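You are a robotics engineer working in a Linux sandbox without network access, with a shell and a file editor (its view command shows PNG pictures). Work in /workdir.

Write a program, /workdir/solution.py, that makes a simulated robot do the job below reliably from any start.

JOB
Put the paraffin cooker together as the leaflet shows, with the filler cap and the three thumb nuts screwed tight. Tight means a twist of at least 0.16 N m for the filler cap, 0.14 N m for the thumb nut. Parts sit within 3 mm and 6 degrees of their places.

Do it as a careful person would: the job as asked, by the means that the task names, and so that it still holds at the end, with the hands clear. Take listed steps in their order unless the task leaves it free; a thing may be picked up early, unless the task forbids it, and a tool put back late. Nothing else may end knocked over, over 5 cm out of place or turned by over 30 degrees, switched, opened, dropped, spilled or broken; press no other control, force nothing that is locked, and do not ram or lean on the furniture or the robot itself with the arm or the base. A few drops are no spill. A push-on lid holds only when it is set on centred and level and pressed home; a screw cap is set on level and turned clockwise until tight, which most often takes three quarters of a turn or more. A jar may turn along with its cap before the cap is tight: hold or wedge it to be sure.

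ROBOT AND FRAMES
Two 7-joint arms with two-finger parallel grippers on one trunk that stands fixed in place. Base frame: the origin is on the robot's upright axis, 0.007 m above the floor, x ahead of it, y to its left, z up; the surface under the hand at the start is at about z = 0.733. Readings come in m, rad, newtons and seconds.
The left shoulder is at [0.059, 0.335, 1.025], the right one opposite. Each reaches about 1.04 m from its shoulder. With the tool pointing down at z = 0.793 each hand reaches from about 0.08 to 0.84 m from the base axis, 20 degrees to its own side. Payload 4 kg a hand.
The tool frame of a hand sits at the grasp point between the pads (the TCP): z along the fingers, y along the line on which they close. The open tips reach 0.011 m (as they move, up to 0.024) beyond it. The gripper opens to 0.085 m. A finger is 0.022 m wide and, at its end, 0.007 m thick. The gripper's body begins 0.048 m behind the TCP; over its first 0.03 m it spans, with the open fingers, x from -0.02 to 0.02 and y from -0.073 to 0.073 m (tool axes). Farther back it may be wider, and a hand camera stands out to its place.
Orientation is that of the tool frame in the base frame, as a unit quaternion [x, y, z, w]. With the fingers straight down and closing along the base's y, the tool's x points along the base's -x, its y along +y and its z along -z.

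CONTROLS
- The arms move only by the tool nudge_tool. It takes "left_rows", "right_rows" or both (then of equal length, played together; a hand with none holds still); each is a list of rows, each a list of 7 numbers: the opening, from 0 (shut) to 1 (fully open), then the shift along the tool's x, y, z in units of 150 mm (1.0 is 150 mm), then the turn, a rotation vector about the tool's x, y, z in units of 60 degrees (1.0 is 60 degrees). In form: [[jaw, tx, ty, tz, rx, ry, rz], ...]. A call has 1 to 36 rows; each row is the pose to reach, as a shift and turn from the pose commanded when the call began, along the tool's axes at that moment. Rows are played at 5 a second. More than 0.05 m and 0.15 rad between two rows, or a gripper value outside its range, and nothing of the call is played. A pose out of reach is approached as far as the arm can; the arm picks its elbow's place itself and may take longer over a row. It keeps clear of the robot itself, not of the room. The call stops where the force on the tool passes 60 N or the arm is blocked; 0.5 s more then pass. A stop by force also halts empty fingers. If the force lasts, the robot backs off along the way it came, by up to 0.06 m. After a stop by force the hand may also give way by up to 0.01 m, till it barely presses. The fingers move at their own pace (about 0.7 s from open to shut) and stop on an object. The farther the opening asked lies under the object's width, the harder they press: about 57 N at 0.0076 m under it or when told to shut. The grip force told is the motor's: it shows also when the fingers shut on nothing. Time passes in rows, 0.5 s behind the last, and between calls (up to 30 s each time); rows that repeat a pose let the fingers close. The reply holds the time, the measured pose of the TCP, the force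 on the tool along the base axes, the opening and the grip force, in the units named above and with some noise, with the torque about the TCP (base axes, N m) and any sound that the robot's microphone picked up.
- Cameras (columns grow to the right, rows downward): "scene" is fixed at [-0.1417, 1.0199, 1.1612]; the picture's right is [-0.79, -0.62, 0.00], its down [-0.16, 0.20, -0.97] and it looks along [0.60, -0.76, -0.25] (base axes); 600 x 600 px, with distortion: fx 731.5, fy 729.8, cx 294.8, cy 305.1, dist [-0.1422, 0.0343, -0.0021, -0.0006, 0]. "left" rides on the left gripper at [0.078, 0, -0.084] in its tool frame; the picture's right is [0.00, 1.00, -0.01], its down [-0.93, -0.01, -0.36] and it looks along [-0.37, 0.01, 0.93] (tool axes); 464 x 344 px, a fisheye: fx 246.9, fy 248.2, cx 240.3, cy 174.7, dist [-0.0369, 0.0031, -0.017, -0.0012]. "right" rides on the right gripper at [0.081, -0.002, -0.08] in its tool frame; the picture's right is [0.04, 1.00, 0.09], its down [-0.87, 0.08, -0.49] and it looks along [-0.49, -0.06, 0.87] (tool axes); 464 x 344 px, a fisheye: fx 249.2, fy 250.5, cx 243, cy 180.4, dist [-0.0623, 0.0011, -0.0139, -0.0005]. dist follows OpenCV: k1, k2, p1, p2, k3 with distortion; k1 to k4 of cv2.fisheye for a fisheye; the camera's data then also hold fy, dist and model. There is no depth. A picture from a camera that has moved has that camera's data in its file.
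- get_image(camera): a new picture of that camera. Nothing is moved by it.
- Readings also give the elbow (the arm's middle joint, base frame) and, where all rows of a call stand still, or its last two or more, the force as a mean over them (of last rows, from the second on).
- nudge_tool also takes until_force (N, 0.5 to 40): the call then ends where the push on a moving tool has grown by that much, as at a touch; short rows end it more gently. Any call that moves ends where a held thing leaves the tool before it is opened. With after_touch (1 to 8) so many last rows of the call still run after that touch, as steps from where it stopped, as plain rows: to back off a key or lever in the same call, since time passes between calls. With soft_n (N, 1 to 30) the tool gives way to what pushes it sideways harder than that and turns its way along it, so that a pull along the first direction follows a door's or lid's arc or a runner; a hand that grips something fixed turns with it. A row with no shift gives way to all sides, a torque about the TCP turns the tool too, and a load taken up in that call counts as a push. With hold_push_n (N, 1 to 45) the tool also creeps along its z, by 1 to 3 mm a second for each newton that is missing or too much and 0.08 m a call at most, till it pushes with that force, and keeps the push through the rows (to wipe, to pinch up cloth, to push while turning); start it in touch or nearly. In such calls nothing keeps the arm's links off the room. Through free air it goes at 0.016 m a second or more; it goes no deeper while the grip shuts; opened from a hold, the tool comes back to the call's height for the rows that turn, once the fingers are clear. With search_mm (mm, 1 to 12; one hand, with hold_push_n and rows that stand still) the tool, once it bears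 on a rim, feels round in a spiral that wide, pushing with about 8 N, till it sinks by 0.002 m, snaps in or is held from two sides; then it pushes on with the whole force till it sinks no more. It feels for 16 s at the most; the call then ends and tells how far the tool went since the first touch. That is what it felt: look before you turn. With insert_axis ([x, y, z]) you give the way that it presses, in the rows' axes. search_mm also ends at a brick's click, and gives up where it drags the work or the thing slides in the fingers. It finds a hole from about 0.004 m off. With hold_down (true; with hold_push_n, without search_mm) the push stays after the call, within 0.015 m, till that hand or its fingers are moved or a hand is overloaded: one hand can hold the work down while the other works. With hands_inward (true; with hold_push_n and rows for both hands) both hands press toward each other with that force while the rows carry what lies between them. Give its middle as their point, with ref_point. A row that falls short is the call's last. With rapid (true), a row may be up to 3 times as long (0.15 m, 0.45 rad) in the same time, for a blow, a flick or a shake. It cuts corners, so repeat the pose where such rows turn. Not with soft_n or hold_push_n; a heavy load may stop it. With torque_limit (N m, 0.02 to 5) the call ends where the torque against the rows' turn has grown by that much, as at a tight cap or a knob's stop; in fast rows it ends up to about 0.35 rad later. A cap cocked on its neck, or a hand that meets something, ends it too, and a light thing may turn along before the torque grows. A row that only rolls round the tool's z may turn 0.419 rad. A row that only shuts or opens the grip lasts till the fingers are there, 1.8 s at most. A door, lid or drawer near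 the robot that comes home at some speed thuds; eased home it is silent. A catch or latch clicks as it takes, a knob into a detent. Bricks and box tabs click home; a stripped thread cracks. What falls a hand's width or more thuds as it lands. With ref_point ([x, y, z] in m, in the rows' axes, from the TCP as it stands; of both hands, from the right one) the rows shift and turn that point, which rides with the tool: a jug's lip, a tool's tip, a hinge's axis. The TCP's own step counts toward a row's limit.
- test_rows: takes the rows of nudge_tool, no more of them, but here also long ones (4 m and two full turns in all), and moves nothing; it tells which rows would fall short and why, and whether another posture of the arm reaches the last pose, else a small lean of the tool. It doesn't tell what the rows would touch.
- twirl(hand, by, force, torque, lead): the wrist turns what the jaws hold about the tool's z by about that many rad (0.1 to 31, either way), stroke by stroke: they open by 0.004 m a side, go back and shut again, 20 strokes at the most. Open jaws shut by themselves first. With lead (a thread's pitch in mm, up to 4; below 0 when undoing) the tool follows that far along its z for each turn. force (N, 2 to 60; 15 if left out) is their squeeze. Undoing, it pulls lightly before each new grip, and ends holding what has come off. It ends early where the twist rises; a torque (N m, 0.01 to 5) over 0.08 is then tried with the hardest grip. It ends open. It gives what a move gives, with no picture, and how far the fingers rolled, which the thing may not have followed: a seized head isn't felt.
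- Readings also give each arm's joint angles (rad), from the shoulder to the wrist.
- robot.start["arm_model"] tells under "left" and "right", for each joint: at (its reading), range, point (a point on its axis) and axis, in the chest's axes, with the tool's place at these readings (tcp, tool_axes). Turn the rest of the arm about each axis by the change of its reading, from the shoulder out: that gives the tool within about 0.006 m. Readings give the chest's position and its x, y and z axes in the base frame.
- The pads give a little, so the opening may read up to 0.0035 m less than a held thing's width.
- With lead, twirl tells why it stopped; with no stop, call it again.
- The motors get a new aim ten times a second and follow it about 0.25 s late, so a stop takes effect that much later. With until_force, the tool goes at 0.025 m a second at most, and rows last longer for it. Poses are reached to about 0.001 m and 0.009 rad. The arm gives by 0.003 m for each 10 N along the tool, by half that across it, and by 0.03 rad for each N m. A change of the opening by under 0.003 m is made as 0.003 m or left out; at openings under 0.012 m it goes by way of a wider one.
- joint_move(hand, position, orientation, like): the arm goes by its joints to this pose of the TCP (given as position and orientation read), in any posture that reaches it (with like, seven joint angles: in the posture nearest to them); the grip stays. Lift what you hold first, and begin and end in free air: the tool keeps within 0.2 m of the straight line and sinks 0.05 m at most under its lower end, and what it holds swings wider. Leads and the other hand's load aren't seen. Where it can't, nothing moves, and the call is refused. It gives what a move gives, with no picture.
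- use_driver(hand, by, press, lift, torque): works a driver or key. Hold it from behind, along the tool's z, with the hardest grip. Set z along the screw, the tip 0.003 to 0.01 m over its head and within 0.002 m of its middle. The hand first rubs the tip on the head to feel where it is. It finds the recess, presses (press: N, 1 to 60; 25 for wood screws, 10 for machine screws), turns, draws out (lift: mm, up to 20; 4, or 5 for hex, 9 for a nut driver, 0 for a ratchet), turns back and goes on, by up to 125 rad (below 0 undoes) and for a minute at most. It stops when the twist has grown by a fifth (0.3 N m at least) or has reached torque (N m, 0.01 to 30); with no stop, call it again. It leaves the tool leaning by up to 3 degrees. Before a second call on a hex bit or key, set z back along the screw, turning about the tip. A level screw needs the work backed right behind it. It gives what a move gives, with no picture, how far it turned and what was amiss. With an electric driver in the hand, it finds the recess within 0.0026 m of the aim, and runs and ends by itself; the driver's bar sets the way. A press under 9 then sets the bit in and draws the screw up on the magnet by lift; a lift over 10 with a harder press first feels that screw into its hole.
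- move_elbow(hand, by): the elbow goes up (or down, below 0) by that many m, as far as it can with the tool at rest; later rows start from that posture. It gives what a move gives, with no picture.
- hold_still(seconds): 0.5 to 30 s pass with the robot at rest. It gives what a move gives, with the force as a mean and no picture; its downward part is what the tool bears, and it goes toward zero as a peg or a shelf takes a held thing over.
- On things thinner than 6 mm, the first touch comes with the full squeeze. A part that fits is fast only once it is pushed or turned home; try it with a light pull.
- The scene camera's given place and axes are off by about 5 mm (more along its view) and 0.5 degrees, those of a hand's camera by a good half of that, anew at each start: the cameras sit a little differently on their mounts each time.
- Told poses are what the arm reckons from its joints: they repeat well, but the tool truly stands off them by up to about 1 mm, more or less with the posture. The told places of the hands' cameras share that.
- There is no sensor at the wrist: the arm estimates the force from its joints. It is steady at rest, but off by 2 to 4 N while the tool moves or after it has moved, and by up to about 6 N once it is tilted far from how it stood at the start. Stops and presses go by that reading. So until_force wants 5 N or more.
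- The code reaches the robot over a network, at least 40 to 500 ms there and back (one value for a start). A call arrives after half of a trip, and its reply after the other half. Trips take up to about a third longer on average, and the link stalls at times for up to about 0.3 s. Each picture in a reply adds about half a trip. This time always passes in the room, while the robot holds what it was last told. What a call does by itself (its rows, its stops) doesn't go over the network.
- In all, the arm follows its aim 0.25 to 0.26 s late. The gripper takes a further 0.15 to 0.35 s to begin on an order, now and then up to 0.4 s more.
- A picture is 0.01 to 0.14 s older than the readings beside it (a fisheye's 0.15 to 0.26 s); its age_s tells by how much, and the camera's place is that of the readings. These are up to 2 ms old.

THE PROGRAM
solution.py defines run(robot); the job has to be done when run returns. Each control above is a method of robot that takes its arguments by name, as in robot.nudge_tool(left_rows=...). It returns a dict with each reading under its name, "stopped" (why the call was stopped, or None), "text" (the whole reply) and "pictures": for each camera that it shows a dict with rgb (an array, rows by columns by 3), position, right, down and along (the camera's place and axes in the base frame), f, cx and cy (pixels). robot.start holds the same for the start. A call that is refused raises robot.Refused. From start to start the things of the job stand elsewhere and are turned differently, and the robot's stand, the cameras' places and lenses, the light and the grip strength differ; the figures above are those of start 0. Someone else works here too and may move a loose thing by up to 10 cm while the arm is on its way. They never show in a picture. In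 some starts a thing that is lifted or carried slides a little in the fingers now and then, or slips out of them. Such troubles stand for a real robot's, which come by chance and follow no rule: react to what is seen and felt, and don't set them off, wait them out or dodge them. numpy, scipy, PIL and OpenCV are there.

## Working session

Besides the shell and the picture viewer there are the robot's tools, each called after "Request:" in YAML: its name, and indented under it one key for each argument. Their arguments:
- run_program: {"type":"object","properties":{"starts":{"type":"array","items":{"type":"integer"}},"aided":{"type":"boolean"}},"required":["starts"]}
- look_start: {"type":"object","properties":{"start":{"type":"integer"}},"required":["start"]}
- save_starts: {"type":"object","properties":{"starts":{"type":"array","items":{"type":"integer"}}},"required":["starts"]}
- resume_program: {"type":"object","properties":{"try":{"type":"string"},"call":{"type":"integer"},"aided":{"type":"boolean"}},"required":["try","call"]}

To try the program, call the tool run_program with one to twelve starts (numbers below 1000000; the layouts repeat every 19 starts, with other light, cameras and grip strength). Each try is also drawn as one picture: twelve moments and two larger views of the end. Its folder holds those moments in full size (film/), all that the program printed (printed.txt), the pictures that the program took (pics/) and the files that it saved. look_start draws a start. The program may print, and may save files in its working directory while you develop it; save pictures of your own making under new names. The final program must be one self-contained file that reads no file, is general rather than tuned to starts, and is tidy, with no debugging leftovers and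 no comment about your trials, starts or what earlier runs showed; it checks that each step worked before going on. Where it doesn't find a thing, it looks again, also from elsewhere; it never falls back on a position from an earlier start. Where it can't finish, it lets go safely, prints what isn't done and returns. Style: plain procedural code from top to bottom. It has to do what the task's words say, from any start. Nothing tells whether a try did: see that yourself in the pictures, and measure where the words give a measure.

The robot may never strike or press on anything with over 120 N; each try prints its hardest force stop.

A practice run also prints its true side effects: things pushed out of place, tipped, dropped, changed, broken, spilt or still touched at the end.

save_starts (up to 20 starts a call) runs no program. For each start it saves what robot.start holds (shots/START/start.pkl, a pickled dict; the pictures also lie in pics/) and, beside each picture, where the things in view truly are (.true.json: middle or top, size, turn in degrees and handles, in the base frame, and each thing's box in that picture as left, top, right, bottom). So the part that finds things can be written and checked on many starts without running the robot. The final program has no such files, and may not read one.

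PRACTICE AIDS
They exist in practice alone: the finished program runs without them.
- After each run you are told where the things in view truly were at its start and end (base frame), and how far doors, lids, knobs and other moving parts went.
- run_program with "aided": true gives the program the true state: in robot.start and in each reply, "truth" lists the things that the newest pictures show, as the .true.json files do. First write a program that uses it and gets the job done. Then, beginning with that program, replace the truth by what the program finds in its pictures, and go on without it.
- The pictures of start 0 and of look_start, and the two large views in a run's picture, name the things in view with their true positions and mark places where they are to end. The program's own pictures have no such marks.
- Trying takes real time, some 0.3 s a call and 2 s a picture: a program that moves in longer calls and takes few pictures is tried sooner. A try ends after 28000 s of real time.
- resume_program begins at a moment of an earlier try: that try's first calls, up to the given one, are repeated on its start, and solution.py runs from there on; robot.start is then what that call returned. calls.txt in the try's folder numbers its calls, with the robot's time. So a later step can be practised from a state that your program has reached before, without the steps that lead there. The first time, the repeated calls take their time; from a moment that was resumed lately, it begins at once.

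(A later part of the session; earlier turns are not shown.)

```bash
cd /workdir/dev; wc -l src/*.py; cat src/a_motion.py
```

```text
  202 src/a_motion.py
  217 src/b_vision.py
  182 src/c_shapes.py
  318 src/d_plan.py
  284 src/e_find.py
  263 src/f_look.py
  355 src/g_work.py
 1821 total
"""Puts the paraffin cooker together: cap, wicks, sleeves, chimney, spreader, spacers, stand, nuts."""
from types import SimpleNamespace

import cv2
import numpy as np
from scipy.spatial import KDTree
from scipy.spatial.transform import Rotation

HANDS = ("left", "right")
SIDE = {"left": 1.0, "right": -1.0}
OTHER = {"left": "right", "right": "left"}
UP = np.array([0.0, 0.0, 1.0])
FINGERS_DOWN = np.diag([1.0, -1.0, -1.0])
FULL_OPENING = 0.085
UPPER_ARM, FOREARM, WRIST_TO_TCP = 0.421, 0.314, 0.31
WRIST_REACH, WRIST_BEND, WRIST_ROLL = (0.27, 0.715), (0.3, 1.95), 2.4


class Trouble(Exception):
    """A step did not go as it should."""


# ---------------------------------------------------------------- geometry

def norm(v):
    return float(np.linalg.norm(v))


def wrap(angle):
    return (angle + np.pi) % (2 * np.pi) - np.pi


def heading(angle):
    return np.array([np.cos(angle), np.sin(angle), 0.0])


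def bearing(v):
    return float(np.arctan2(v[1], v[0]))


def turn(vector):
    return Rotation.from_rotvec(vector).as_matrix()


def frame(position=(0, 0, 0), rotation=np.eye(3)):
    pose = np.eye(4)
    pose[:3, :3], pose[:3, 3] = rotation, position
    return pose


def inverse(pose):
    return frame(-pose[:3, :3].T @ pose[:3, 3], pose[:3, :3].T)


def apply(pose, points):
    return np.asarray(points) @ pose[:3, :3].T + pose[:3, 3]


def shifted(pose, by):
    return frame(pose[:3, 3] + by, pose[:3, :3])


def difference(pose, other):
    """The distance and the angle between two poses."""
    return norm((pose - other)[:3, 3]), Rotation.from_matrix(pose[:3, :3] @ other[:3, :3].T).magnitude()


def upright(pose):
    return pose[2, 2] > 0.9


def lying(pose):
    return bool(abs(pose[2, 2]) <= 0.9)


def spun(angle):
    return frame(rotation=turn(angle * UP))


def attitude(yaw, lean=0.0):
    """Tool axes with the camera on the side of yaw and the fingers leaning out that way."""
    return turn(yaw * UP) @ turn([0, -lean, 0]) @ FINGERS_DOWN


# ---------------------------------------------------------------- moving

def measured(job, hand):
    return frame(job.reply[hand + "_position"],
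                 Rotation.from_quat(job.reply[hand + "_orientation"]).as_matrix())


def nearer_hand(point):
    return "left" if point[1] > 0 else "right"


def outward(job, hand, point):
    return bearing(point - job.shoulder[hand])


def wrist(pose):
    return apply(pose, [0, 0, -WRIST_TO_TCP])


def strain(job, hand, pose):
    """How hard a pose is for the arm: about 0 if easy, infinite if out of its reach."""
    span = wrist(pose) - job.shoulder[hand]
    length = norm(span)
    if not WRIST_REACH[0] < length < WRIST_REACH[1]:
        return np.inf
    slope = np.arcsin(span[2] / length) - np.arccos(
        (length ** 2 + FOREARM ** 2 - UPPER_ARM ** 2) / (2 * length * FOREARM))
    bend = np.arccos(pose[:3, 2] @ (np.cos(slope) * heading(bearing(span)) + np.sin(slope) * UP))
    roll = abs(angles(job, hand, pose)[2] - outward(job, hand, pose[:3, 3]))
    if not WRIST_BEND[0] < bend < WRIST_BEND[1] or roll > WRIST_ROLL:
        return np.inf
    return 0.1 * roll ** 2 + 20 * max(length - 0.67, 0.31 - length, 0) + max(bend - 1.7, 0.7 - bend, 0)


def angles(job, hand, pose):
    """The tool's tilt off the vertical and its yaw, on the branch that the wrist can roll through."""
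    axis = np.cross(-UP, pose[:3, 2])
    tilt = axis / (norm(axis) + 1e-12) * np.arctan2(norm(axis), -pose[2, 2])
    yaw = bearing(turn(-tilt) @ pose[:3, 0])
    middle = outward(job, hand, pose[:3, 3])
    return np.array([tilt[0], tilt[1], middle + wrap(yaw - middle)])


def line(job, hand, start, goal, step=0.04, twist=0.13):
    a, b = angles(job, hand, start), angles(job, hand, goal)
    shift = goal[:3, 3] - start[:3, 3]
    count = int(max(norm(shift) / step, (norm((b - a)[:2]) + abs((b - a)[2])) / twist)) + 1
    poses = []
    for t in np.arange(1, count + 1) / count:
        x, y, yaw = a + (b - a) * t
        poses.append(frame(start[:3, 3] + shift * t, turn([x, y, 0]) @ attitude(yaw)))
    return poses


def play(job, hand, poses, **options):
    """Sends poses as rows, counted from where the tool stands. Tells whether it got to the last."""
    for first in range(0, len(poses), 36):
        back = inverse(measured(job, hand))
        rows = []
        for pose in poses[first:first + 36]:
            step = back @ pose
            twist = Rotation.from_matrix(step[:3, :3]).as_rotvec()
            rows.append([min(job.jaw[hand] / FULL_OPENING, 1), *step[:3, 3] / 0.15, *twist / (np.pi / 3)])
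        job.reply = job.robot.nudge_tool(**{hand + "_rows": np.round(rows, 6).tolist()}, **options)
        part = job.held[hand]
        if part and ("left the tool" in (job.reply["stopped"] or "") or job.reply[hand + "_opening"] < 0.001):
            job.held[hand] = None
            job.dropped.add(part.kind)
            raise Trouble(f"the {part.kind} slipped out of the fingers")
        short, askew = difference(measured(job, hand), pose)
        if job.reply["stopped"] or short > 0.006 or askew > 0.06:
            return False
    return True


def move(job, hand, goal, step=0.04, rest=0, **options):
    return play(job, hand, line(job, hand, measured(job, hand), goal, step) + [goal] * rest, **options)


def rise(job, hand, by, step=0.015):
    move(job, hand, shifted(measured(job, hand), by * UP), step, rest=2)


def set_jaw(job, hand, opening):
    job.jaw[hand] = opening
    play(job, hand, [measured(job, hand)] * 2)
    return job.reply[hand + "_opening"]


def park_pose(hand):
    return frame([0.30, 0.62 * SIDE[hand], 1.08], attitude(0.85 * SIDE[hand]))


def swing(job, hand, goal):
    """Goes by the joints to high over the goal, with the elbow up and the wrist unwound. Tells whether it could."""
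    level = job.table + 0.34
    if measured(job, hand)[2, 3] < level - 0.02:
        rise(job, hand, level - measured(job, hand)[2, 3], step=0.04)
    if measured(job, hand)[2, 3] < level - 0.08:
        return False
    x, y, yaw = angles(job, hand, goal)
    stops = [frame(np.maximum(goal[:3, 3], (-1, -1, level)), turn([share * x, share * y, 0]) @ attitude(yaw))
             for share in (1, 0.7, 0.4, 0)]
    stop = min(stops, key=lambda pose: strain(job, hand, pose))
    try:
        job.reply = job.robot.joint_move(
            hand=hand, position=stop[:3, 3].tolist(), orientation=Rotation.from_matrix(stop[:3, :3]).as_quat().tolist(),
            like=[-SIDE[hand] * outward(job, hand, goal[:3, 3]), 0.2, 0.0, 1.6, 0.0, 1.4, 0.0])
    except job.robot.Refused:
        return False
    return True


def loosen(job, hand):
    """Gets an arm off its joints' ends where it stands: the wrist unwinds a little and the elbow goes up."""
    roll = job.reply[hand + "_joint angles"][6]
    move(job, hand, measured(job, hand) @ spun(SIDE[hand] * (np.clip(roll, -2.7, 2.7) - roll)))
    job.reply = job.robot.move_elbow(hand=hand, by=0.1)
```

```bash
cd /workdir/dev; cat src/g_work.py
```

```text
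# ---------------------------------------------------------------- handling parts

def pick(job, hand, part, grip):
    """Looks at a loose part from close by, takes it in this grip and lifts it."""
    park(job, OTHER[hand])
    job.jaw[hand] = width(job, part.kind) + PICK_GAP
    check_around(job, hand, middle(job, part))
    stations = overhead(job, hand, middle(job, part), 0.15), shifted(part.pose @ grip, 0.02 * UP)
    views = [look_from(job, hand, pose) for pose in stations]
    see_loose(job, part, views)
    for up in (0.012, 0):
        if not move(job, hand, shifted(part.pose @ grip, up * UP), step=0.005, rest=2 * (up == 0), until_force=10):
            break
    if difference(measured(job, hand), part.pose @ grip)[0] > 0.0025:
        tips = [(0, side * (job.jaw[hand] / 2 + 0.004), tip_reach(job.jaw[hand])) for side in (-1, 1)]
        job.bumps.append(apply(measured(job, hand), tips))
        raise Trouble(f"the fingers met something beside the {part.kind}")
    views.append(snapshot(job, hand))
    see_loose(job, part, views)
    close_on(job, hand, width(job, part.kind), part.kind)
    job.loose = [other for other in job.loose if other is not part]
    job.held[hand], part.home, part.taken = part, part.pose, measured(job, hand)
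    held = inverse(tool_at(job, views[-1])) @ part.pose
    square_to_pads = turn(np.cross(held[:3, 2], held[:3, 2] * (1, 0, 1)))
    part.pose = frame((held[0, 3], inverse(grip)[1, 3], held[2, 3]), square_to_pads @ held[:3, :3])
    rise(job, hand, 0.025, step=0.01)
    if not see_held(job, hand, snapshot(job, hand)) or lying(part.home):
        inspect(job, hand)


def release(job, hand):
    part, job.held[hand] = job.held[hand], None
    set_jaw(job, hand, release_width(job, part.kind))
    return part


def lower(job, hand, goal):
    """Lowers the tool toward the goal till it bears on something. Tells how far above the goal that is."""
    above = (measured(job, hand) - goal)[2, 3]
    for up in [up for up in (0.03, 0.012) if up < above - 0.012] + [-0.005]:
        if not move(job, hand, shifted(goal, up * UP), step=0.005 if up > 0 else 0.002, until_force=7):
            break
    return (measured(job, hand) - goal)[2, 3]


def best_release(job, hand, goal, drop):
    """Which of the tool's poses for letting the held part go at its goal is the least awkward."""
    part = job.held[hand]
    poses = releases(job, part.kind, inverse(part.pose), shifted(goal, 0.004 * UP))
    cost = costs(job, poses, release_width(job, part.kind), obstacles(job), drop - 0.01)[HANDS.index(hand)]
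    if cost.min() == np.inf:
        raise Trouble(f"the hand has no room to put the {part.kind} down")
    return cost.argmin()


def put(job, hand, step):
    """Carries the held part over its seat, lines it up by sight and lowers it in."""
    part, inspected = job.held[hand], False

    def goal(up):
        return shifted(releases(job, part.kind, inverse(part.pose), job.tank @ step.seat)[best], up * UP)

    for offset in ((0, 0, 0),) * 3 + ((1, 0, 0), (-1, 0, 0), (0, 1, 0), (0, -1, 0)):
        best = best_release(job, hand, job.tank @ step.seat, step.drop)
        view = look_from(job, hand, goal(step.mouth + 0.02))
        steady = see_held(job, hand, view)
        if not see_tank(job, hand, [view]):
            seek_tank(job, hand)
            continue
        move(job, hand, goal(step.mouth + 0.012), step=0.015, rest=2)
        view = snapshot(job, hand)
        see_tank(job, hand, [view])
        if see_held(job, hand, view) or steady or inspected:
            aside = frame(0.0012 * np.array(offset))
            for up in (0.008, 0.005, 0.003):
                move(job, hand, aside @ goal(step.mouth + up))
            if any(lower(job, hand, aside @ goal(0)) < step.slack for _ in range(2)):
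                release(job, hand)
                if part.kind == "chimney":
                    rim = heading(bearing(apply(measured(job, hand), 0.018 * UP) - job.tank[:3, 3]))
                    move(job, hand, shifted(measured(job, hand), 0.011 * rim + 0.002 * UP), step=0.002, rest=2)
                return
            move(job, hand, aside @ goal(step.mouth + 0.012), step=0.015, rest=2)
        if not any(offset):
            inspect(job, hand)
            inspected = True
    raise Trouble(f"the {part.kind} does not go into its place")


def look_at_seat(job, hand, kind, seat):
    """The pose of a part that sits in a seat or askew on it; None if the seat is empty."""
    shape, spot = job.shapes[kind], apply(job.tank @ seat, height(job.shapes[kind]) * UP)
    park(job, OTHER[hand])
    travel(job, hand, measured(job, hand))
    job.jaw[hand] = 0.06
    views = [look_from(job, hand, pose) for pose in round_about(job, hand, spot + 0.045 * UP, (-0.9, 0.9))]
    if not see_tank(job, hand, views):
        seek_tank(job, hand)
    seat, least = job.tank @ seat, LEAST_SUPPORT[kind]
    blockers = placed_shape(cooker_shape(job, but=kind if kind in THREADS else None), job.tank).solids
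    if kind == "wick":
        pose, matches = locate(job, views, shape, seat, (0.0005, 0.0005, 0.001, 0.02, 0.02, 0), (2, 1.5), blockers)
        mouth = make_shape("mouth", job.size, rings=[(0, 0, 4.05, 17.0)])
        return pose if support(matches) > max(0.9 * least, borne_out(job, views, mouth, seat, blockers)) else None
    tries = []
    for by in (np.zeros(6), *((0.005, 0.005, 0.008, 0.08, 0.08, 0.04) * job.chance.normal(size=(120, 6)))):
        guess = nudged(seat, (*by[:2], abs(by[2]), *by[3:]))
        pose, matches = locate(job, views, shape, guess, (0.002, 0.002, 0.003, 0.03, 0.03, 0.01), (6, 4, 3, 2, 1.5), blockers)
        tries.append((support(matches), pose))
        if tries[0][0] > max(1.25 * least, 0.45):
            break
    score, pose = max(tries, key=lambda result: result[0])
    return pose if score > 1.1 * least else None


def in_place(job, pose, seat, above=0.0025):
    if pose is None:
        return False
    off = inverse(job.tank @ seat) @ pose
    return norm(off[:2, 3]) < 0.0045 and -0.005 < off[2, 3] < above and off[2, 2] > np.cos(0.07)


def close_on(job, hand, grasp, name):
    if abs(set_jaw(job, hand, 0) - grasp) > 0.003:
        raise Trouble(f"the fingers did not close on the {name}")


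def reach_cooker(job, hand, grip, away):
    """Brings the open hand to a grip that is given in the tank's axes, by sight, from this far away."""
    travel(job, hand, shifted(job.tank @ grip, away))
    for share, step in ((1, 0.015), (0, 0.005)):
        if not see_tank(job, hand, [snapshot(job, hand)]):
            raise Trouble("the tank is no longer where it was")
        if not move(job, hand, shifted(job.tank @ grip, share * away), step, rest=2, until_force=12):
            raise Trouble("the fingers met something on the cooker")


def turn_tank(job, angle):
    _, hand, handle, grip = plan_turning(job, angle)
    park(job, OTHER[hand])
    job.jaw[hand] = release_width(job, handle)
    reach_cooker(job, hand, grip, 0.04 * UP)
    set_jaw(job, hand, width(job, handle) if handle == "tubes" else 0)
    arc = np.linspace(0, angle, int(abs(angle) / 0.07))
    play(job, hand, [job.tank @ spun(share) @ grip for share in (*arc, angle, angle)])
    job.tank = job.tank @ spun(bearing((inverse(job.tank) @ measured(job, hand) @ inverse(grip))[:3, 0]))
    set_jaw(job, hand, release_width(job, handle))
    rise(job, hand, 0.04, step=0.008)
    if not see_tank(job, hand, [snapshot(job, hand)]):
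        seek_tank(job, hand)


def arranged(job, planner):
    """The planner's plan, after turning the tank if that makes the work much easier."""
    plan, tank = planner(), job.tank
    best = plan[0], 0
    for angle in np.radians((30, -30, 60, -60, 90, -90, 120, -120)):
        cost = 3 + abs(angle) / 2
        if cost + 3 < best[0] and plan_turning(job, angle)[0] < np.inf:
            job.tank = tank @ spun(angle)
            best = min(best, (cost + planner()[0], angle), key=lambda option: option[0])
            job.tank = tank
    if best[1]:
        turn_tank(job, best[1])
        plan = planner()
    return plan


def screw(job, part, step):
    """Turns a cap or nut down with one hand, stroke by stroke, while the other holds the cooker."""
    lead, needed = THREADS[part.kind]
    seat = shifted(step.seat, -job.size * lead * needed * UP)
    cost, *plan = arranged(job, lambda: plan_screwing(job, part, seat, needed))
    if cost == np.inf:
        raise Trouble(f"the hands have no room to screw the {part.kind} on")
    hand, grips, hold, opening = plan
    holder, wide = OTHER[hand], width(job, part.kind) + STROKE_GAP
    park(job, hand)
    job.jaw[holder] = opening
    reach_cooker(job, holder, hold, (drawn_back(job.tank @ hold) - job.tank @ hold)[:3, 3])
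    close_on(job, holder, opening - PICK_GAP, "cooker")
    job.jaw[hand] = wide
    reach_cooker(job, hand, grips[0], 0.025 * UP)
    poses, turned, stiff = list(job.tank @ grips), 0.0, 0
    while stiff < 3 and turned < 1.5 * needed + 8:
        close_on(job, hand, width(job, part.kind), part.kind)
        play(job, hand, poses[:0:-3][::-1], rapid=True, torque_limit=TWIST)
        reached = int(np.argmin([difference(measured(job, hand), pose)[1] for pose in poses]))
        stiff = stiff + 1 if "torque" in (job.reply["stopped"] or "") and reached < 12 else 0
        turned += 0.1 * reached
        set_jaw(job, hand, wide)
        play(job, hand, poses[:reached:3][::-1], rapid=True)
        if reached == 0 or difference(measured(job, hand), poses[0])[0] > 0.0015:
            move(job, hand, poses[0], rest=1)
    part.pose = seat
    rise(job, hand, 0.03)
    set_jaw(job, holder, opening)
    move(job, holder, drawn_back(measured(job, holder)), step=0.02)
    park(job, hand)
    above = 0.003 if job.setbacks else 0.0008
    if not in_place(job, look_at_seat(job, hand, part.kind, seat), seat, above):
        raise Trouble(f"the {part.kind} is not screwed home")


# ---------------------------------------------------------------- the job

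# In the leaflet's order: the part, its places on the tank, and the heights of its seat and of the way in (mm).
LEAFLET = (("cap", [(NECK_CIRCLE, 0)], 63.3, 72.2), ("wick", TUBES, 63.0, TUBE_TOP),
           ("narrow sleeve", [(0, 0)], TANK_TOP, 102.0), ("wide sleeve", [(0, 0)], TANK_TOP, 141.5),
           ("chimney", [(0, 0)], TANK_TOP, 141.5), ("spreader", [(0, 0)], 133.7, 141.5),
           ("spacer", RODS, TANK_TOP, ROD_TOP), ("stand", [(0, 0)], 148.2, ROD_TOP), ("nut", RODS, 162.2, ROD_TOP))
# The lead (m a radian) and the turn (rad) that about takes a thread home.
THREADS = {"cap": (0.00052, 4.5), "nut": (0.000145, 45.0)}
TWIST, ATTEMPTS = 0.35, 8


def make_steps(job):
    unit = job.size / 1000
    return [SimpleNamespace(kind=kind, seat=frame(unit * np.array([x, y, z])), mouth=unit * (mouth - z),
                            drop=unit * (max(mouth + 40, ROD_TOP + 30) - z), slack=0.007 if kind == "wick" else 0.004)
            for kind, places, z, mouth in LEAFLET for x, y in places]


def set_down(job, hand, goal):
    travel(job, hand, goal)
    lower(job, hand, goal)
    part = release(job, hand)
    part.pose = measured(job, hand) @ part.pose
    job.loose.append(part)


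def withdraw(job, hand):
    part = job.held[hand]
    if part:
        set_down(job, hand, shifted(part.taken, (part.home - part.taken @ part.pose)[:3, 3]))
    park(job, hand)


def let_go(job):
    """Puts back what the hands hold and draws them away, the upper one first unless the other is in its way."""
    for hand in HANDS:
        if job.jaw[hand] == 0 and not job.held[hand]:
            set_jaw(job, hand, job.reply[hand + "_opening"] + STROKE_GAP)
            if measured(job, hand)[2, 2] > -0.65:
                move(job, hand, drawn_back(measured(job, hand)), step=0.02)
    first, second = sorted(HANDS, key=lambda hand: (bool(job.held[hand]), -measured(job, hand)[2, 3]))
    try:
        withdraw(job, first)
    finally:
        withdraw(job, second)


def set_aside(job, hand, part, grip, goal):
    pick(job, hand, part, grip)
    set_down(job, hand, releases(job, part.kind, inverse(part.pose), goal)[best_release(job, hand, goal, 0.06)])
    park(job, hand)


def free(job, part):
    """Makes a part easier to get at: lays it out anew, or moves a neighbour away, or pushes it or the tank aside."""
    skin = apply(part.pose, job.shapes[part.kind].skin)
    near = [(gaps(apply(other.pose, job.shapes[other.kind].skin), skin).min(), other) for other in job.loose]
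    for gap, other in sorted(near, key=lambda pair: pair[0]):
        step = next(step for step in make_steps(job)[len(job.fitted):] if step.kind == other.kind)
        cost, *plan = plan_aside(job, other, step) if gap < 0.035 + 0.01 * job.setbacks else NO_PLAN
        if cost < np.inf:
            return set_aside(job, *plan)
    cost, *plan = plan_parting(job, part)
    if cost < np.inf:
        hand, first, last = plan
        park(job, OTHER[hand])
        travel(job, hand, first)
        job.jaw[hand] = 0.001
        if move(job, hand, first, step=0.005, until_force=8):
            move(job, hand, last, step=0.003, until_force=15)
            move(job, hand, shifted(measured(job, hand), 0.15 * (first - last)[:3, 3]))
    raise Trouble(f"no hand gets at the {part.kind} as it lay")


def get_at(job, step):
    """The hand, the part and the grip for a step, after making room if need be."""
    for _ in range(4):
        parts = [part for part in job.loose if part.kind == step.kind]
        if not parts:
            raise Trouble(f"no {step.kind} is to be seen")
        cost, *plan = arranged(job, lambda: cheapest(
            plan_transfer(job, part, job.tank @ step.seat, step.drop) for part in parts))
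        if cost < np.inf:
            return plan
        free(job, parts[job.setbacks % len(parts)])
    raise Trouble(f"no hand gets at the {step.kind}")


def fit_part(job, step):
    """Brings a part of the step's kind to its seat, unless one has dropped into it."""
    pose = None
    if job.setbacks and missing(job, step.kind):
        pose = look_at_seat(job, nearer_hand(job.tank[:3, 3]), step.kind, step.seat)
    if not in_place(job, pose, step.seat):
        if pose is not None:
            job.loose.append(SimpleNamespace(kind=step.kind, pose=pose))
        hand, part, grip = get_at(job, step)
        pick(job, hand, part, grip)
        put(job, hand, step)
        if not in_place(job, look_at_seat(job, hand, step.kind, step.seat), step.seat):
            raise Trouble(f"the {step.kind} does not sit in its place")
    job.fitted.append(SimpleNamespace(kind=step.kind, pose=step.seat))


def persist(job, action, *arguments):
    """Does a thing; after trouble it lets go, looks at everything anew and tries again."""
    job.bumps = []
    for job.setbacks in range(ATTEMPTS):
        try:
            if job.setbacks or not job.calibrated:
                let_go(job)
                take_stock(job)
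            return action(job, *arguments)
        except (Trouble, job.robot.Refused) as trouble:
            print(f"Trouble: {trouble}.")
    raise Trouble("trying again did not help")


def new_job(robot):
    start = robot.start
    return SimpleNamespace(
        robot=robot, reply=start, size=1.0, shapes=make_shapes(1.0), table=np.mean(TABLE_LEVELS), calibrated=False,
        tank=frame(), loose=[], fitted=[], clutter=np.zeros((0, 3)), spots=np.zeros((0, 3)), mount={},
        done=0, setbacks=0, bumps=[], dropped=set(), chance=np.random.default_rng(0),
        fix={hand: np.eye(4) for hand in HANDS}, held={hand: None for hand in HANDS},
        jaw={hand: start[hand + "_opening"] for hand in HANDS},
        shoulder={hand: np.add(start["chest position"], start["arm_model"][hand]["point"][1]) for hand in HANDS})


def assemble(job):
    for step in persist(job, make_steps):
        persist(job, fit_part, step)
        if step.kind in THREADS:
            persist(job, screw, job.fitted[-1], step)
        job.done += 1


def run(robot):
    job = new_job(robot)
    try:
        assemble(job)
    except Trouble as trouble:
        print(f"Stopped: {trouble}. Not done:", ", ".join(step.kind for step in make_steps(job)[job.done:]))
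    for _ in range(ATTEMPTS):
        try:
            return let_go(job)
        except (Trouble, robot.Refused) as trouble:
            print(f"Trouble: {trouble}.")
```

```bash
cd /workdir/dev; cat src/d_plan.py; cat logger.py; cat tr.sh lines.sh sm.sh
```

```text
# ---------------------------------------------------------------- planning

# Where each part is pinched, in mm: off its axis along x and y, the tips' height when it stands and when it lies,
# its width there, and how much wider the fingers open to let it go.
GRIPS = {"cap": (0, 0, 3.0, 3.0, 28.0, 7), "wick": (0, 0, 20.0, 13.0, 12.2, 7),
         "narrow sleeve": (0, 0, 58.0, 48.0, 53.0, 7), "wide sleeve": (0, 47.3, 65.0, 62.0, 3.0, 4.5),
         "chimney": (0, 59.5, 69.0, 67.0, 3.0, 8), "spreader": (0, 0, 14.5, 14.5, 13.8, 7),
         "spacer": (0, 0, 68.0, 40.0, 14.2, 7), "stand": (54.0, 0, 11.0, 11.0, 5.3, 7),
         "nut": (0, 0, 3.5, 2.0, 22.6, 7), "tubes": (0, 0, 69.0, 69.0, 57.0, 17)}
PINCH_DEPTH, PICK_GAP, STROKE_GAP = 0.007, 0.014, 0.01
LEANS = (0.0, 0.15, 0.3, 0.45, 0.6, 0.75)
LYING_LEANS = (-0.45, -0.6, -0.75, 0.9, 1.05, 1.2, 1.35, 1.5)
ALL_LEANS = np.arange(-2.65, 2.8, 0.15)
NO_PLAN = (np.inf,)


def cheapest(plans):
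    return min([NO_PLAN, *plans], key=lambda plan: plan[0])


def width(job, kind):
    return GRIPS[kind][4] * job.size / 1000


def release_width(job, kind):
    return width(job, kind) + GRIPS[kind][5] / 1000


def spins(kind):
    return np.radians(range(0, 360, {"stand": 120, "tubes": 30}.get(kind, 10)))


def sides(kind):
    return (1, -1) if GRIPS[kind][1] else (1,)


def grip_pose(job, kind, lean, side=1):
    """The tool's pose in the part's axes."""
    x, y, tips = np.array(GRIPS[kind][:3]) * job.size / 1000
    pinch = (x, side * y, tips + PINCH_DEPTH * abs(np.cos(lean)) + 0.011 * abs(np.sin(lean)))
    return frame(pinch, attitude(np.pi, lean)) @ frame([0, 0, PINCH_DEPTH - tip_reach(width(job, kind))])


def obstacles(job, but=None, clutter=True):
    """Points on all that stands on the table."""
    points = [apply(job.tank, job.shapes["tank"].skin)] + [job.clutter, *job.bumps] * clutter
    points += [apply(job.tank @ part.pose, job.shapes[part.kind].skin) for part in job.fitted if part is not but]
    points += [apply(part.pose, job.shapes[part.kind].skin) for part in job.loose if part is not but]
    return np.concatenate(points)


def hand_boxes(opening):
    return np.concatenate([finger_boxes(opening), WRIST_BOXES])


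def clearance(points, pose, boxes, most=0.03):
    """The gap between points and boxes that are given in the axes of pose; square boxes count as round."""
    low, high = boxes[:, 0], boxes[:, 1]
    local = apply(inverse(pose), points)
    local = local[((local > low.min(axis=0) - most) & (local < high.max(axis=0) + most)).all(axis=1)]
    beyond = np.maximum(np.maximum(low - local[:, None], local[:, None] - high), 0)
    square = (boxes[..., 0] == boxes[..., 1]).all(axis=1)
    beyond[:, square, 0] = np.maximum(np.hypot(local[:, :1], local[:, 1:2]) - high[square, 0], 0)
    beyond[:, square, 1] = 0
    return float(np.sqrt((beyond ** 2).sum(axis=2).min(initial=most ** 2)))


def lowest(pose, boxes):
    return pose[2, 3] + (boxes * pose[2, :3]).min(axis=1).sum(axis=1).min()


def costs(job, poses, opening, points, rise):
    """For each hand, how awkward it is to come down by rise to each of the poses.

    After setbacks chance has a say, so that a new attempt does not repeat the last.
    """
    boxes = hand_boxes(opening)
    result = np.array([[strain(job, hand, pose) + strain(job, hand, shifted(pose, rise * UP))
                        for pose in poses] for hand in HANDS])
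    for i in np.flatnonzero(np.isfinite(result).any(axis=0)):
        gap = clearance(points, poses[i], boxes)
        free = gap > 0.0005 and lowest(poses[i], boxes) > job.table - 0.001
        result[:, i] += 0.008 / gap if free else np.inf
    return result + job.setbacks * job.chance.random(result.shape)


def tipped(job, kind, grip):
    """How a part stands in its seat till it is let go.

    No finger fits between the chimney and the wide sleeve, so the chimney is set down on its far edge
    and then guided upright between the opened fingers.
    """
    if kind != "chimney":
        return np.eye(4)
    toward = heading(bearing(apply(grip, 0.018 * UP)))
    edge = -girth(job.shapes[kind]) * toward
    return frame(edge + 0.0006 * toward, turn(0.125 * np.cross(toward, UP))) @ frame(-edge)


def releases(job, kind, grip, goal):
    """The tool's poses that bring a part, held in this grip, to its goal."""
    if lying(goal):
        return [goal @ spun(-bearing(grip[:3, 2])) @ grip]
    stance = tipped(job, kind, grip) if goal[2, 3] > job.table + 0.03 else np.eye(4)
    return [goal @ spun(spin) @ stance @ grip for spin in spins(kind)]


def grips_on(job, part, lean, side):
    """The grips, in the part's axes, that have this lean and suit the way it stands or lies."""
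    grips = [spun(spin) @ grip_pose(job, part.kind, lean, side) for spin in spins(part.kind)]
    if upright(part.pose):
        return grips
    floor = apply(part.pose, job.shapes[part.kind].skin)[:, 2].min() + 0.001
    pad = finger_boxes(width(job, part.kind))[1:2]
    base = part.pose @ frame(np.diff(GRIPS[part.kind][2:4]) * job.size / 1000 * UP)
    return [inverse(part.pose) @ shifted(pose, max(floor - lowest(pose, pad), 0) * UP)
            for pose in base @ grips if abs(pose[2, 1]) < 0.09 and pose[2, 2] < -0.3]


def plan_transfer(job, part, goal, drop):
    """The cost, hand, part and grip that leave the most room both at the part and at its goal."""
    points, kind, best = obstacles(job, part), part.kind, NO_PLAN
    for lean in ALL_LEANS if lying(goal) else LEANS if upright(part.pose) else LYING_LEANS:
        for side in sides(kind):
            grips, slant = grips_on(job, part, lean, side), 3 * lean * upright(part.pose)
            if not grips or slant > best[0]:
                continue
            take = costs(job, part.pose @ grips, width(job, kind) + PICK_GAP, points, 0.11)
            give = costs(job, releases(job, kind, grips[0], shifted(goal, 0.003 * UP)),
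                         release_width(job, kind), points, drop)
            for i, hand in enumerate(HANDS):
                total = take[i].min() + give[i].min() + slant + max(-SIDE[hand] * part.pose[1, 3], 0)
                if total < best[0]:
                    best = total, hand, part, grips[take[i].argmin()]
    return best


def plan_aside(job, part, step):
    """The cost, hand, part, grip and goal for moving a part to a bare spot from where it can go to its seat."""
    shape, pose, plans = job.shapes[part.kind], part.pose, []
    room = np.minimum(job.spots[:, 2], gaps(job.spots, obstacles(job))) - max(girth(shape), height(shape) / 2)
    spots = job.spots[(room > 0.012) & (np.hypot(*job.spots[:, :2].T) < 0.95) & (job.spots[:, 1] * pose[1, 3] > -0.02)]
    stance = np.eye(4) if upright(pose) else on_its_side(shape)
    for x, y, _ in job.chance.permutation(np.tile(spots, (3, 1)))[:60]:
        goal = frame((x, y, job.table)) @ spun(job.chance.uniform(1.2, 2 * np.pi - 1.2)) @ stance
        cost, *plan = plan_transfer(job, part, goal, 0.06)
        if cost < cheapest(plans)[0]:
            part.pose = goal
            plans.append((cost + min(plan_transfer(job, part, job.tank @ step.seat, step.drop)[0], 20), *plan, goal))
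            part.pose = pose
    return cheapest(plans)


def plan_push(job, skin, points, level, angles):
    """The cost, the hand and its first and last pose for pushing a thing clear of the points with the shut fingers."""
    centre, plans = np.append((skin.min(axis=0) + skin.max(axis=0))[:2] / 2, level), []
    walls, pads = points[points[:, 2] > skin[:, 2].min() + 0.004], finger_boxes(0)[1:3]
    for angle, length in [(angle, length) for angle in angles for length in (0.035, 0.06)]:
        way, across = heading(angle), heading(angle + np.pi / 2)
        room = [gaps(skin + share * (length - 0.008) * way, walls).min() for share in (0.5, 1)]
        if room[0] < 0.004 or room[1] < 0.009:
            continue
        behind = centre - (((centre - skin) @ way).max() + 0.017) * way
        aside = min(0.35 * np.ptp(skin @ across), 0.013) * across
        firsts = [frame(behind + side * aside, attitude(angle + yaw, lean)) @ frame(-tip_reach(0) * UP)
                  for side in (0, -1, 1) for yaw in np.radians(range(0, 360, 30)) for lean in (0, 0.35, 0.7, -0.4)]
        firsts = [shifted(pose, (level - lowest(pose, pads)) * UP) for pose in firsts]
        cost = costs(job, firsts, 0, obstacles(job), 0.08) + sum(
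            costs(job, [shifted(pose, share * length * way) for pose in firsts], 0, points, 0.08) for share in (0.5, 1))
        i, j = np.unravel_index(cost.argmin(), cost.shape)
        plans.append((cost[i, j] / 3 + 0.05 / room[1] + 0.2 / length, HANDS[i], firsts[j], shifted(firsts[j], length * way)))
    return cheapest(plans)


def plan_parting(job, part):
    """A push that gives a part room: on the tank if the part lies beside that, or else on the part itself."""
    skin, points = apply(part.pose, job.shapes[part.kind].skin), obstacles(job)
    tank, away = apply(job.tank, job.shapes["tank"].skin), bearing(job.tank[:3, 3] - middle(job, part))
    if gaps(skin, tank).min() < 0.035:
        others = points[gaps(points, job.tank[None, :3, 3]) > girth(job.shapes["tank"]) + 0.002]
        plan = plan_push(job, tank, others, job.table + 0.035, away + np.radians(range(-60, 61, 20)))
        if plan[0] < np.inf:
            return plan
    return plan_push(job, skin, obstacles(job, part), skin[:, 2].min() + 0.003, away + np.radians(range(0, 360, 30)))


def safe_height(job, hand, pose, points, floor):
    """The least height of the tool, from that of the pose up, at which hand and load are in free air."""
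    bodies = [(np.eye(4), hand_boxes(max(job.jaw[hand], job.reply[hand + "_opening"])))]
    if job.held[hand]:
        shape = job.shapes[job.held[hand].kind]
        bodies.append((job.held[hand].pose, np.array([[shape.skin.min(axis=0), shape.skin.max(axis=0)]])))
    while any(lowest(pose @ at, boxes) < job.table + floor or clearance(points, pose @ at, boxes) < 0.015
              for at, boxes in bodies):
        pose = shifted(pose, 0.008 * UP)
    return pose[2, 3]


def route(job, hand, goal):
    """Poses that lead to the goal, or as low over it as is safe: round the shoulder and over what is in the way."""
    start = measured(job, hand)
    points = np.concatenate([obstacles(job), hand_points(job, OTHER[hand], measured(job, OTHER[hand]))])
    way = [start] + line(job, hand, start, goal, step=0.028)
    spans = [complex(*(wrist(pose) - job.shoulder[hand])[:2]) for pose in way]
    arc = np.exp(np.linspace(np.log(spans[0]), np.log(spans[-1]), len(way)))
    way = [shifted(pose, (by.real, by.imag, 0)) for pose, by in zip(way, arc - spans)]
    heights = np.array([safe_height(job, hand, pose, points, 0.11 if norm((pose - goal)[:2, 3]) > 0.05 else 0.055)
                        for pose in way])
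    heights = np.minimum(np.maximum.accumulate(heights), np.maximum.accumulate(heights[::-1])[::-1])
    poses = [start]
    for i, pose in enumerate(way):
        raised = shifted(pose, (heights[max(i - 1, 0):i + 2].max() - pose[2, 3]) * UP)
        poses += line(job, hand, poses[-1], raised, twist=0.135) + [raised] * (i in (0, len(way) - 1))
    return poses[1:] + poses[-1:]


def travel(job, hand, goal):
    """Follows the route to the goal. Where the arm cannot, it takes another posture and goes on from there."""
    for _ in range(4):
        if play(job, hand, route(job, hand, goal)):
            return
        if job.reply["stopped"]:
            raise Trouble(f"the {hand} arm met something on its way")
        if not swing(job, hand, goal):
            loosen(job, hand)
    raise Trouble(f"the {hand} arm did not get where it should")


def park(job, hand):
    pose = park_pose(hand)
    if difference(measured(job, hand), pose)[0] > 0.04 and (job.held[OTHER[hand]] or not swing(job, hand, pose)):
        travel(job, hand, pose)
        swing(job, hand, pose)


def hand_points(job, hand, pose):
    """Points on the hand and along the forearm."""
    points = np.concatenate([corners(*box) for box in (*WRIST_BOXES, ((-0.02, -0.04, -0.04), (0.02, 0.04, 0.02)))])
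    points = apply(pose, np.concatenate([points, (points[::2] + points[1::2]) / 2]))
    return np.concatenate([points, np.linspace(wrist(pose), (wrist(pose) + job.shoulder[hand]) / 2 + 0.2 * UP, 6)])


def plan_stroke(job, hand, part, seat):
    """The longest clockwise run of grips, in the tank's axes, that the hand can turn a part through."""
    points, best = obstacles(job, part), []
    first = outward(job, hand, (job.tank @ seat)[:3, 3]) - bearing(-job.tank[:3, 0])
    for lean in LEANS:
        grips = [shifted(seat, 0.003 * UP) @ spun(first + spin) @ grip_pose(job, part.kind, lean)
                 for spin in np.arange(2.2, -2.25, -0.1)]
        cost = costs(job, job.tank @ grips, width(job, part.kind) + STROKE_GAP, points, 0.04)[HANDS.index(hand)]
        for count in range(len(grips), int(1.4 * len(best)) + 2, -1):
            sums = np.convolve(np.where(cost < 6, cost, 1e6), np.ones(count), "valid")
            if sums.min() < 1e6:
                best = grips[sums.argmin():][:count]
                break
    return best


def drawn_back(pose, share=1.0):
    return pose @ frame([0, 0, -0.07 * share])


def plan_hold(job, hand, sweep):
    """Where the hand can hold a rod or its spacer, well away from the other hand's sweep, and its cost."""
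    covered = any(part.kind == "spacer" for part in job.fitted)
    holds = [frame(np.array([*rod, 100 if covered else 150]) * job.size / 1000,
                   attitude(bearing(rod) + np.pi + aslant, lean)) @ frame([0, 0, -0.012])
             for rod in RODS for aslant in np.linspace(-1.8, 1.8, 13) for lean in (0.55, 0.8, 1.05, 1.3)]
    opening = (0.028 if covered else 0.02)
    points, boxes = obstacles(job), hand_boxes(opening)
    other = np.concatenate([hand_points(job, OTHER[hand], pose) for pose in sweep])
    best = np.inf, None, opening
    for hold in holds:
        pose = job.tank @ hold
        cost = strain(job, hand, pose) + strain(job, hand, shifted(drawn_back(pose), 0.1 * UP))
        cost += job.setbacks * job.chance.random()
        if cost < best[0]:
            apart = clearance(other, pose, boxes, 0.12)
            gap = min(clearance(points, drawn_back(pose, share), boxes) for share in (0, 0.5, 1))
            cost += 0.01 / gap + 0.15 / apart if gap > 0.003 and apart > 0.03 else np.inf
            if cost < best[0]:
                best = cost, hold, opening
    return best


def plan_screwing(job, part, seat, angle):
    """The cost, the hand that turns and its grips, and where and how wide open the other takes hold."""
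    plans, work = [NO_PLAN], 2 * angle + 15
    for hand in HANDS:
        stroke = plan_stroke(job, hand, part, seat)
        for grips in (stroke, stroke[:len(stroke) // 2], stroke[len(stroke) // 2:]):
            if len(grips) > 5 and work / len(grips) < cheapest(plans)[0]:
                cost, *hold = plan_hold(job, OTHER[hand], job.tank @ (grips[::3] + grips[-1:]))
                plans.append((cost / 2 + work / len(grips), hand, grips, *hold))
    return cheapest(plans)


def plan_turning(job, angle):
    """The cost, the hand, the handle and the grip on it (in the tank's axes) for turning the tank where it stands.

    The fingers fit between the wick tubes like a spanner. Later the tight filler cap serves, but only
    clockwise, and in the end a fin of the stand.
    """
    fitted, plans = {part.kind: part for part in job.fitted}, []
    handles = {"tubes": "narrow sleeve" not in fitted, "cap": "wick" in fitted and angle < 0, "stand": "stand" in fitted}
    for kind in filter(handles.get, handles):
        base = shifted(fitted[kind].pose, 0.003 * UP) if kind in fitted else np.eye(4)
        points = obstacles(job, fitted.get(kind))
        for lean in LEANS[:3 if kind == "tubes" else 5]:
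            grips = [base @ spun(spin) @ grip_pose(job, kind, lean) for spin in spins(kind)]
            cost = costs(job, job.tank @ grips, release_width(job, kind), points, 0.04) + 10 * (kind == "cap")
            for i, j in np.argwhere(cost < np.inf):
                arc = [strain(job, HANDS[i], shifted(job.tank @ spun(share * angle) @ grips[j], 0.04 * UP))
                       for share in (0.25, 0.5, 0.75, 1)]
                plans.append((cost[i, j] + max(arc) + 6 * lean, HANDS[i], kind, grips[j]))
    return cheapest(plans)


# ---- dev logging
import pickle as _pk, time as _tm, sys as _sys, traceback as _tb
np.set_printoptions(precision=4,suppress=True,linewidth=200)
T0=_tm.time(); LOG=[]; CALLS=[0]; STATES={}; JOB=[]; TRUTH=[]; LASTV=[-1,0]
OUT=open('dbg.txt','w')
def dbg(*a): print(*a,file=OUT,flush=True)
def six(T): return np.r_[T[:3,3]*1e3,np.degrees(Rotation.from_matrix(T[:3,:3]).as_rotvec())].round(1)
def dif(A,B): return ' '.join('%.1f'%x for x in np.r_[(A-B)[:3,3]*1e3,np.degrees(Rotation.from_matrix(A[:3,:3]@B[:3,:3].T).as_rotvec())]).replace('-0.0','0').replace(' 0.0',' 0').join('[]')
def stack():
    f=_sys._getframe(2); n=[]
    while f:
        if f.f_globals is globals() and f.f_code.co_name[0] not in '_<': n.append(f.f_code.co_name)
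        f=f.f_back
    return n
def state(job,full=False): return _pk.dumps({k:v for k,v in vars(job).items() if k not in('robot','reply','shapes') and (full or k!='clutter')})
class _Robot:
    def __init__(s,r): s.r=r; s.start=r.start; s.Refused=r.Refused
    def __getattr__(s,n):
        def _f(**k):
            try: r=getattr(s.r,n)(**k)
            except s.Refused as e: dbg('REFUSED',n,e,stack()); raise
            CALLS[0]+=1
            if r.get('truth') and (not TRUTH or TRUTH[-1][2]!=r['truth']): TRUTH.append((CALLS[0],len(LOG),r['truth']))
            return r
        return _f
def snapshot(job,h):
    rep=job.robot.get_image(camera=h); pic=rep['pictures'][h]
    q=dict(pic); q.pop('rgb'); q['png']=cv2.imencode('.png',pic['rgb'])[1]
    q.update(tag='/'.join(stack()[:3]),hand=h,tools={k:measured(job,k) for k in HANDS},openings={k:job.reply[k+'_opening'] for k in HANDS},clock=job.reply['clock'],state=state(job),call=CALLS[0])
    LOG.append(q)
    v=make_view(h,pic,measured(job,h),job.reply[h+'_opening']); v.n=len(LOG)-1
    return v
def extra(r):
    return {k:str(v).replace('stopped in ','')[:100] for k,v in r.items() if not (k in('text','pictures','truth','clock','arm_model') or k.startswith(('left_','right_','chest','stopped in')) or 'allow a turn' in k or v is None)}
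def st(job,h,tag='',*more):
    r=job.reply
    dbg(f"   #{CALLS[0]} {tag} {h[0]} t{r['clock']:.0f} W{_tm.time()-T0:.0f} p",r[h+'_position'],'F',r[h+'_ft_force'],'Tz',r[h+'_ft_torque'][2],'w',r[h+'_opening'],*more,extra(r) or '')
def _wrap(name):
    def _deco(f):
        g=globals()[name]; globals()[name]=lambda *a,**k: f(g,*a,**k)
    return _deco
@_wrap('play')
def _p(g,job,hand,poses,**k):
    ok=None
    try: ok=g(job,hand,poses,**k); return ok
    finally:
        s=stack()
        if not ok or 'survey' not in s: st(job,hand,'/'.join([n for n in s if n!='move'][:2]),'e',((measured(job,hand)-poses[-1])[:3,3]*1e3).round(1),'' if ok else 'SHORT')
        if ok is False and not job.reply['stopped']: dbg(job.reply['text'][-300:],job.reply[hand+'_joint angles'],dif(measured(job,hand),poses[-1]))
@_wrap('locate')
def _l(g,job,views,shape,guess,*a):
    pose,m=g(job,views,shape,guess,*a); s=stack()
    if s[0].startswith(('see_','check','look_at_seat')) and tuple(a[1])!=(6,4,3) and (s[0]!='look_at_seat' or LASTV[0]!=views[0].n or support(m)>LASTV[1]+0.02) and not (s[0]=='look_at_seat' and LASTV.__setitem__(slice(None),[views[0].n,support(m)])): dbg('  ',s[0],shape.name,[v.n for v in views],dif(pose,guess),'%.2f'%support(m),[round(support([k]),2) for k in m],[len(k.points) if k else 0 for k in m])
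    return pose,m
@_wrap('see_held')
def _h(g,job,hand,view,*a):
    part=job.held[hand]; before=part.pose.copy(); t=_tm.time()
    ok=None
    try: ok=g(job,hand,view,*a); return ok
    finally:
        back=inverse(job.mount[hand]@job.fix[hand]); big=difference(part.pose,before)
        dbg('   see_held',part.kind,view.n,dif(part.pose,before),*['%.2f'%support([match_edges(job,view,job.shapes[part.kind],back@p,2.0)]) for p in (before,part.pose)],'%.1fs'%(_tm.time()-t),'SLID' if big[0]>0.002 else '','' if ok else 'ALARM')
@_wrap('inspect')
def _i(g,job,hand):
    part=job.held[hand]; before=part.pose.copy(); t=_tm.time(); dbg('== inspect',CALLS[0],len(LOG))
    g(job,hand); dbg('   INSPECTED',part.kind,len(LOG)-2,dif(part.pose,before),'%.0fs'%(_tm.time()-t))
@_wrap('take_stock')
def _t(g,job):
    dbg('== take_stock',CALLS[0],len(LOG)); old=list(job.loose); tank=job.tank
    g(job); dbg('   tank',six(job.tank),dif(job.tank,tank),'size %.3f'%job.size,[six(f) for f in job.fix.values()],'MISSING' if any(missing(job,k) for k in COUNTS) else '',[k for k in COUNTS if missing(job,k)])
    for p in job.loose:
        if not any(q.kind==p.kind and difference(p.pose,q.pose)[0]<0.005 for q in old): dbg('     ',p.kind,six(p.pose),'%.2f'%p.score)
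def _noted(name):
    @_wrap(name)
    def _f(g,job,*a):
        if name in('fit_part','screw','let_go'): STATES[CALLS[0]]=state(job,True)
        dbg('==',name,CALLS[0],len(LOG),*[getattr(x,'kind',None) or (x if isinstance(x,(str,float)) else 'lean %.2f'%np.arccos(-x[2,2]*.9999999) if isinstance(x,np.ndarray) and x.shape==(4,4) else '') for x in a])
        try: return g(job,*a)
        except Trouble as e: dbg('TROUBLE in',name,e); raise
for _n in ('fit_part','pick','put','screw','turn_tank','let_go','seek_tank','free','set_aside'): _noted(_n)
@_wrap('examine')
def _e(g,job,part):
    b=part.pose; s=part.score; g(job,part); dbg('   EXAMINED',part.kind,len(LOG)-2,middle(job,part).round(3),part.pose[:3,2].round(2),dif(part.pose,b),'%.2f -> %.2f'%(s,part.score))
@_wrap('swing')
def _s(g,job,hand,goal):
    ok=g(job,hand,goal); st(job,hand,'swing/'+stack()[0],job.reply[hand+'_joint angles'],'' if ok else 'NOSWING'); return ok
@_wrap('new_job')
def _j(g,robot): JOB.append(g(robot)); return JOB[0]
def _guard(g,robot):
    try: g(_Robot(robot))
    except BaseException: dbg(_tb.format_exc()); raise
    finally:
        STATES[CALLS[0]]=state(JOB[0],True); dbg('END',_tm.time()-T0); _pk.dump((LOG,dict(states=STATES,truth=TRUTH)),open('log.pkl','wb'))
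# usage: tr.sh run before [max]
grep -v "^right_\|^left_\|^chest\|^left joints\|^right joints" /workdir/runs/$1/dbg.txt | grep -m ${3:-1} -B $2 -E "${4:-TROUBLE|REFUSED}" | sed -E "s/ t[0-9]+ W[0-9]+//; s/the force on the tool changed by as much as was asked.*/FORCE/; s/; the commanded pose.*//; s/  +/ /g; s/, /,/g" | cut -c1-260
# usage: lines.sh run fromcall tocall [excludepattern]
awk -v a=$2 -v b=$3 '{if(match($0,/^   #[0-9]+/)){n=substr($0,5,RLENGTH-4)+0}} n>=a&&n<=b' /workdir/runs/$1/dbg.txt | grep -E "^(   |==|TROUBLE|REFUSED|DROPPED)" | grep -vE "${4:-zzzz}" | sed -E "s/ t[0-9]+ W[0-9]+//; s/the force on the tool changed by as much as was asked.*/FORCE/; s/; the commanded pose.*//; s/ hand out of reach, approached as far as the arm can//; s/ \(1 is at the shoulder\)//; s/  +/ /g; s/, /,/g; s/ Tz [-0-9.]+//" | cut -c1-210
# usage: sm.sh run [maxlines]  - outline of a run
grep -E "^(== (free|set_aside|pick|put|turn_tank|screw)|TROUBLE in (fit|screw|let)|DROPPED)|EXAMINED|INSPECTED|free/|   tank |look_at_seat [a-z]+ \[" /workdir/runs/$1/dbg.txt | sed -E "s/ t[0-9]+ W[0-9]+//; s/  +/ /g; s/, /,/g; s/size.*//; s/the force on.*/FORCE/; s/ Tz [-0-9.]+//" | cut -c1-130 | head -${2:-30}
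```

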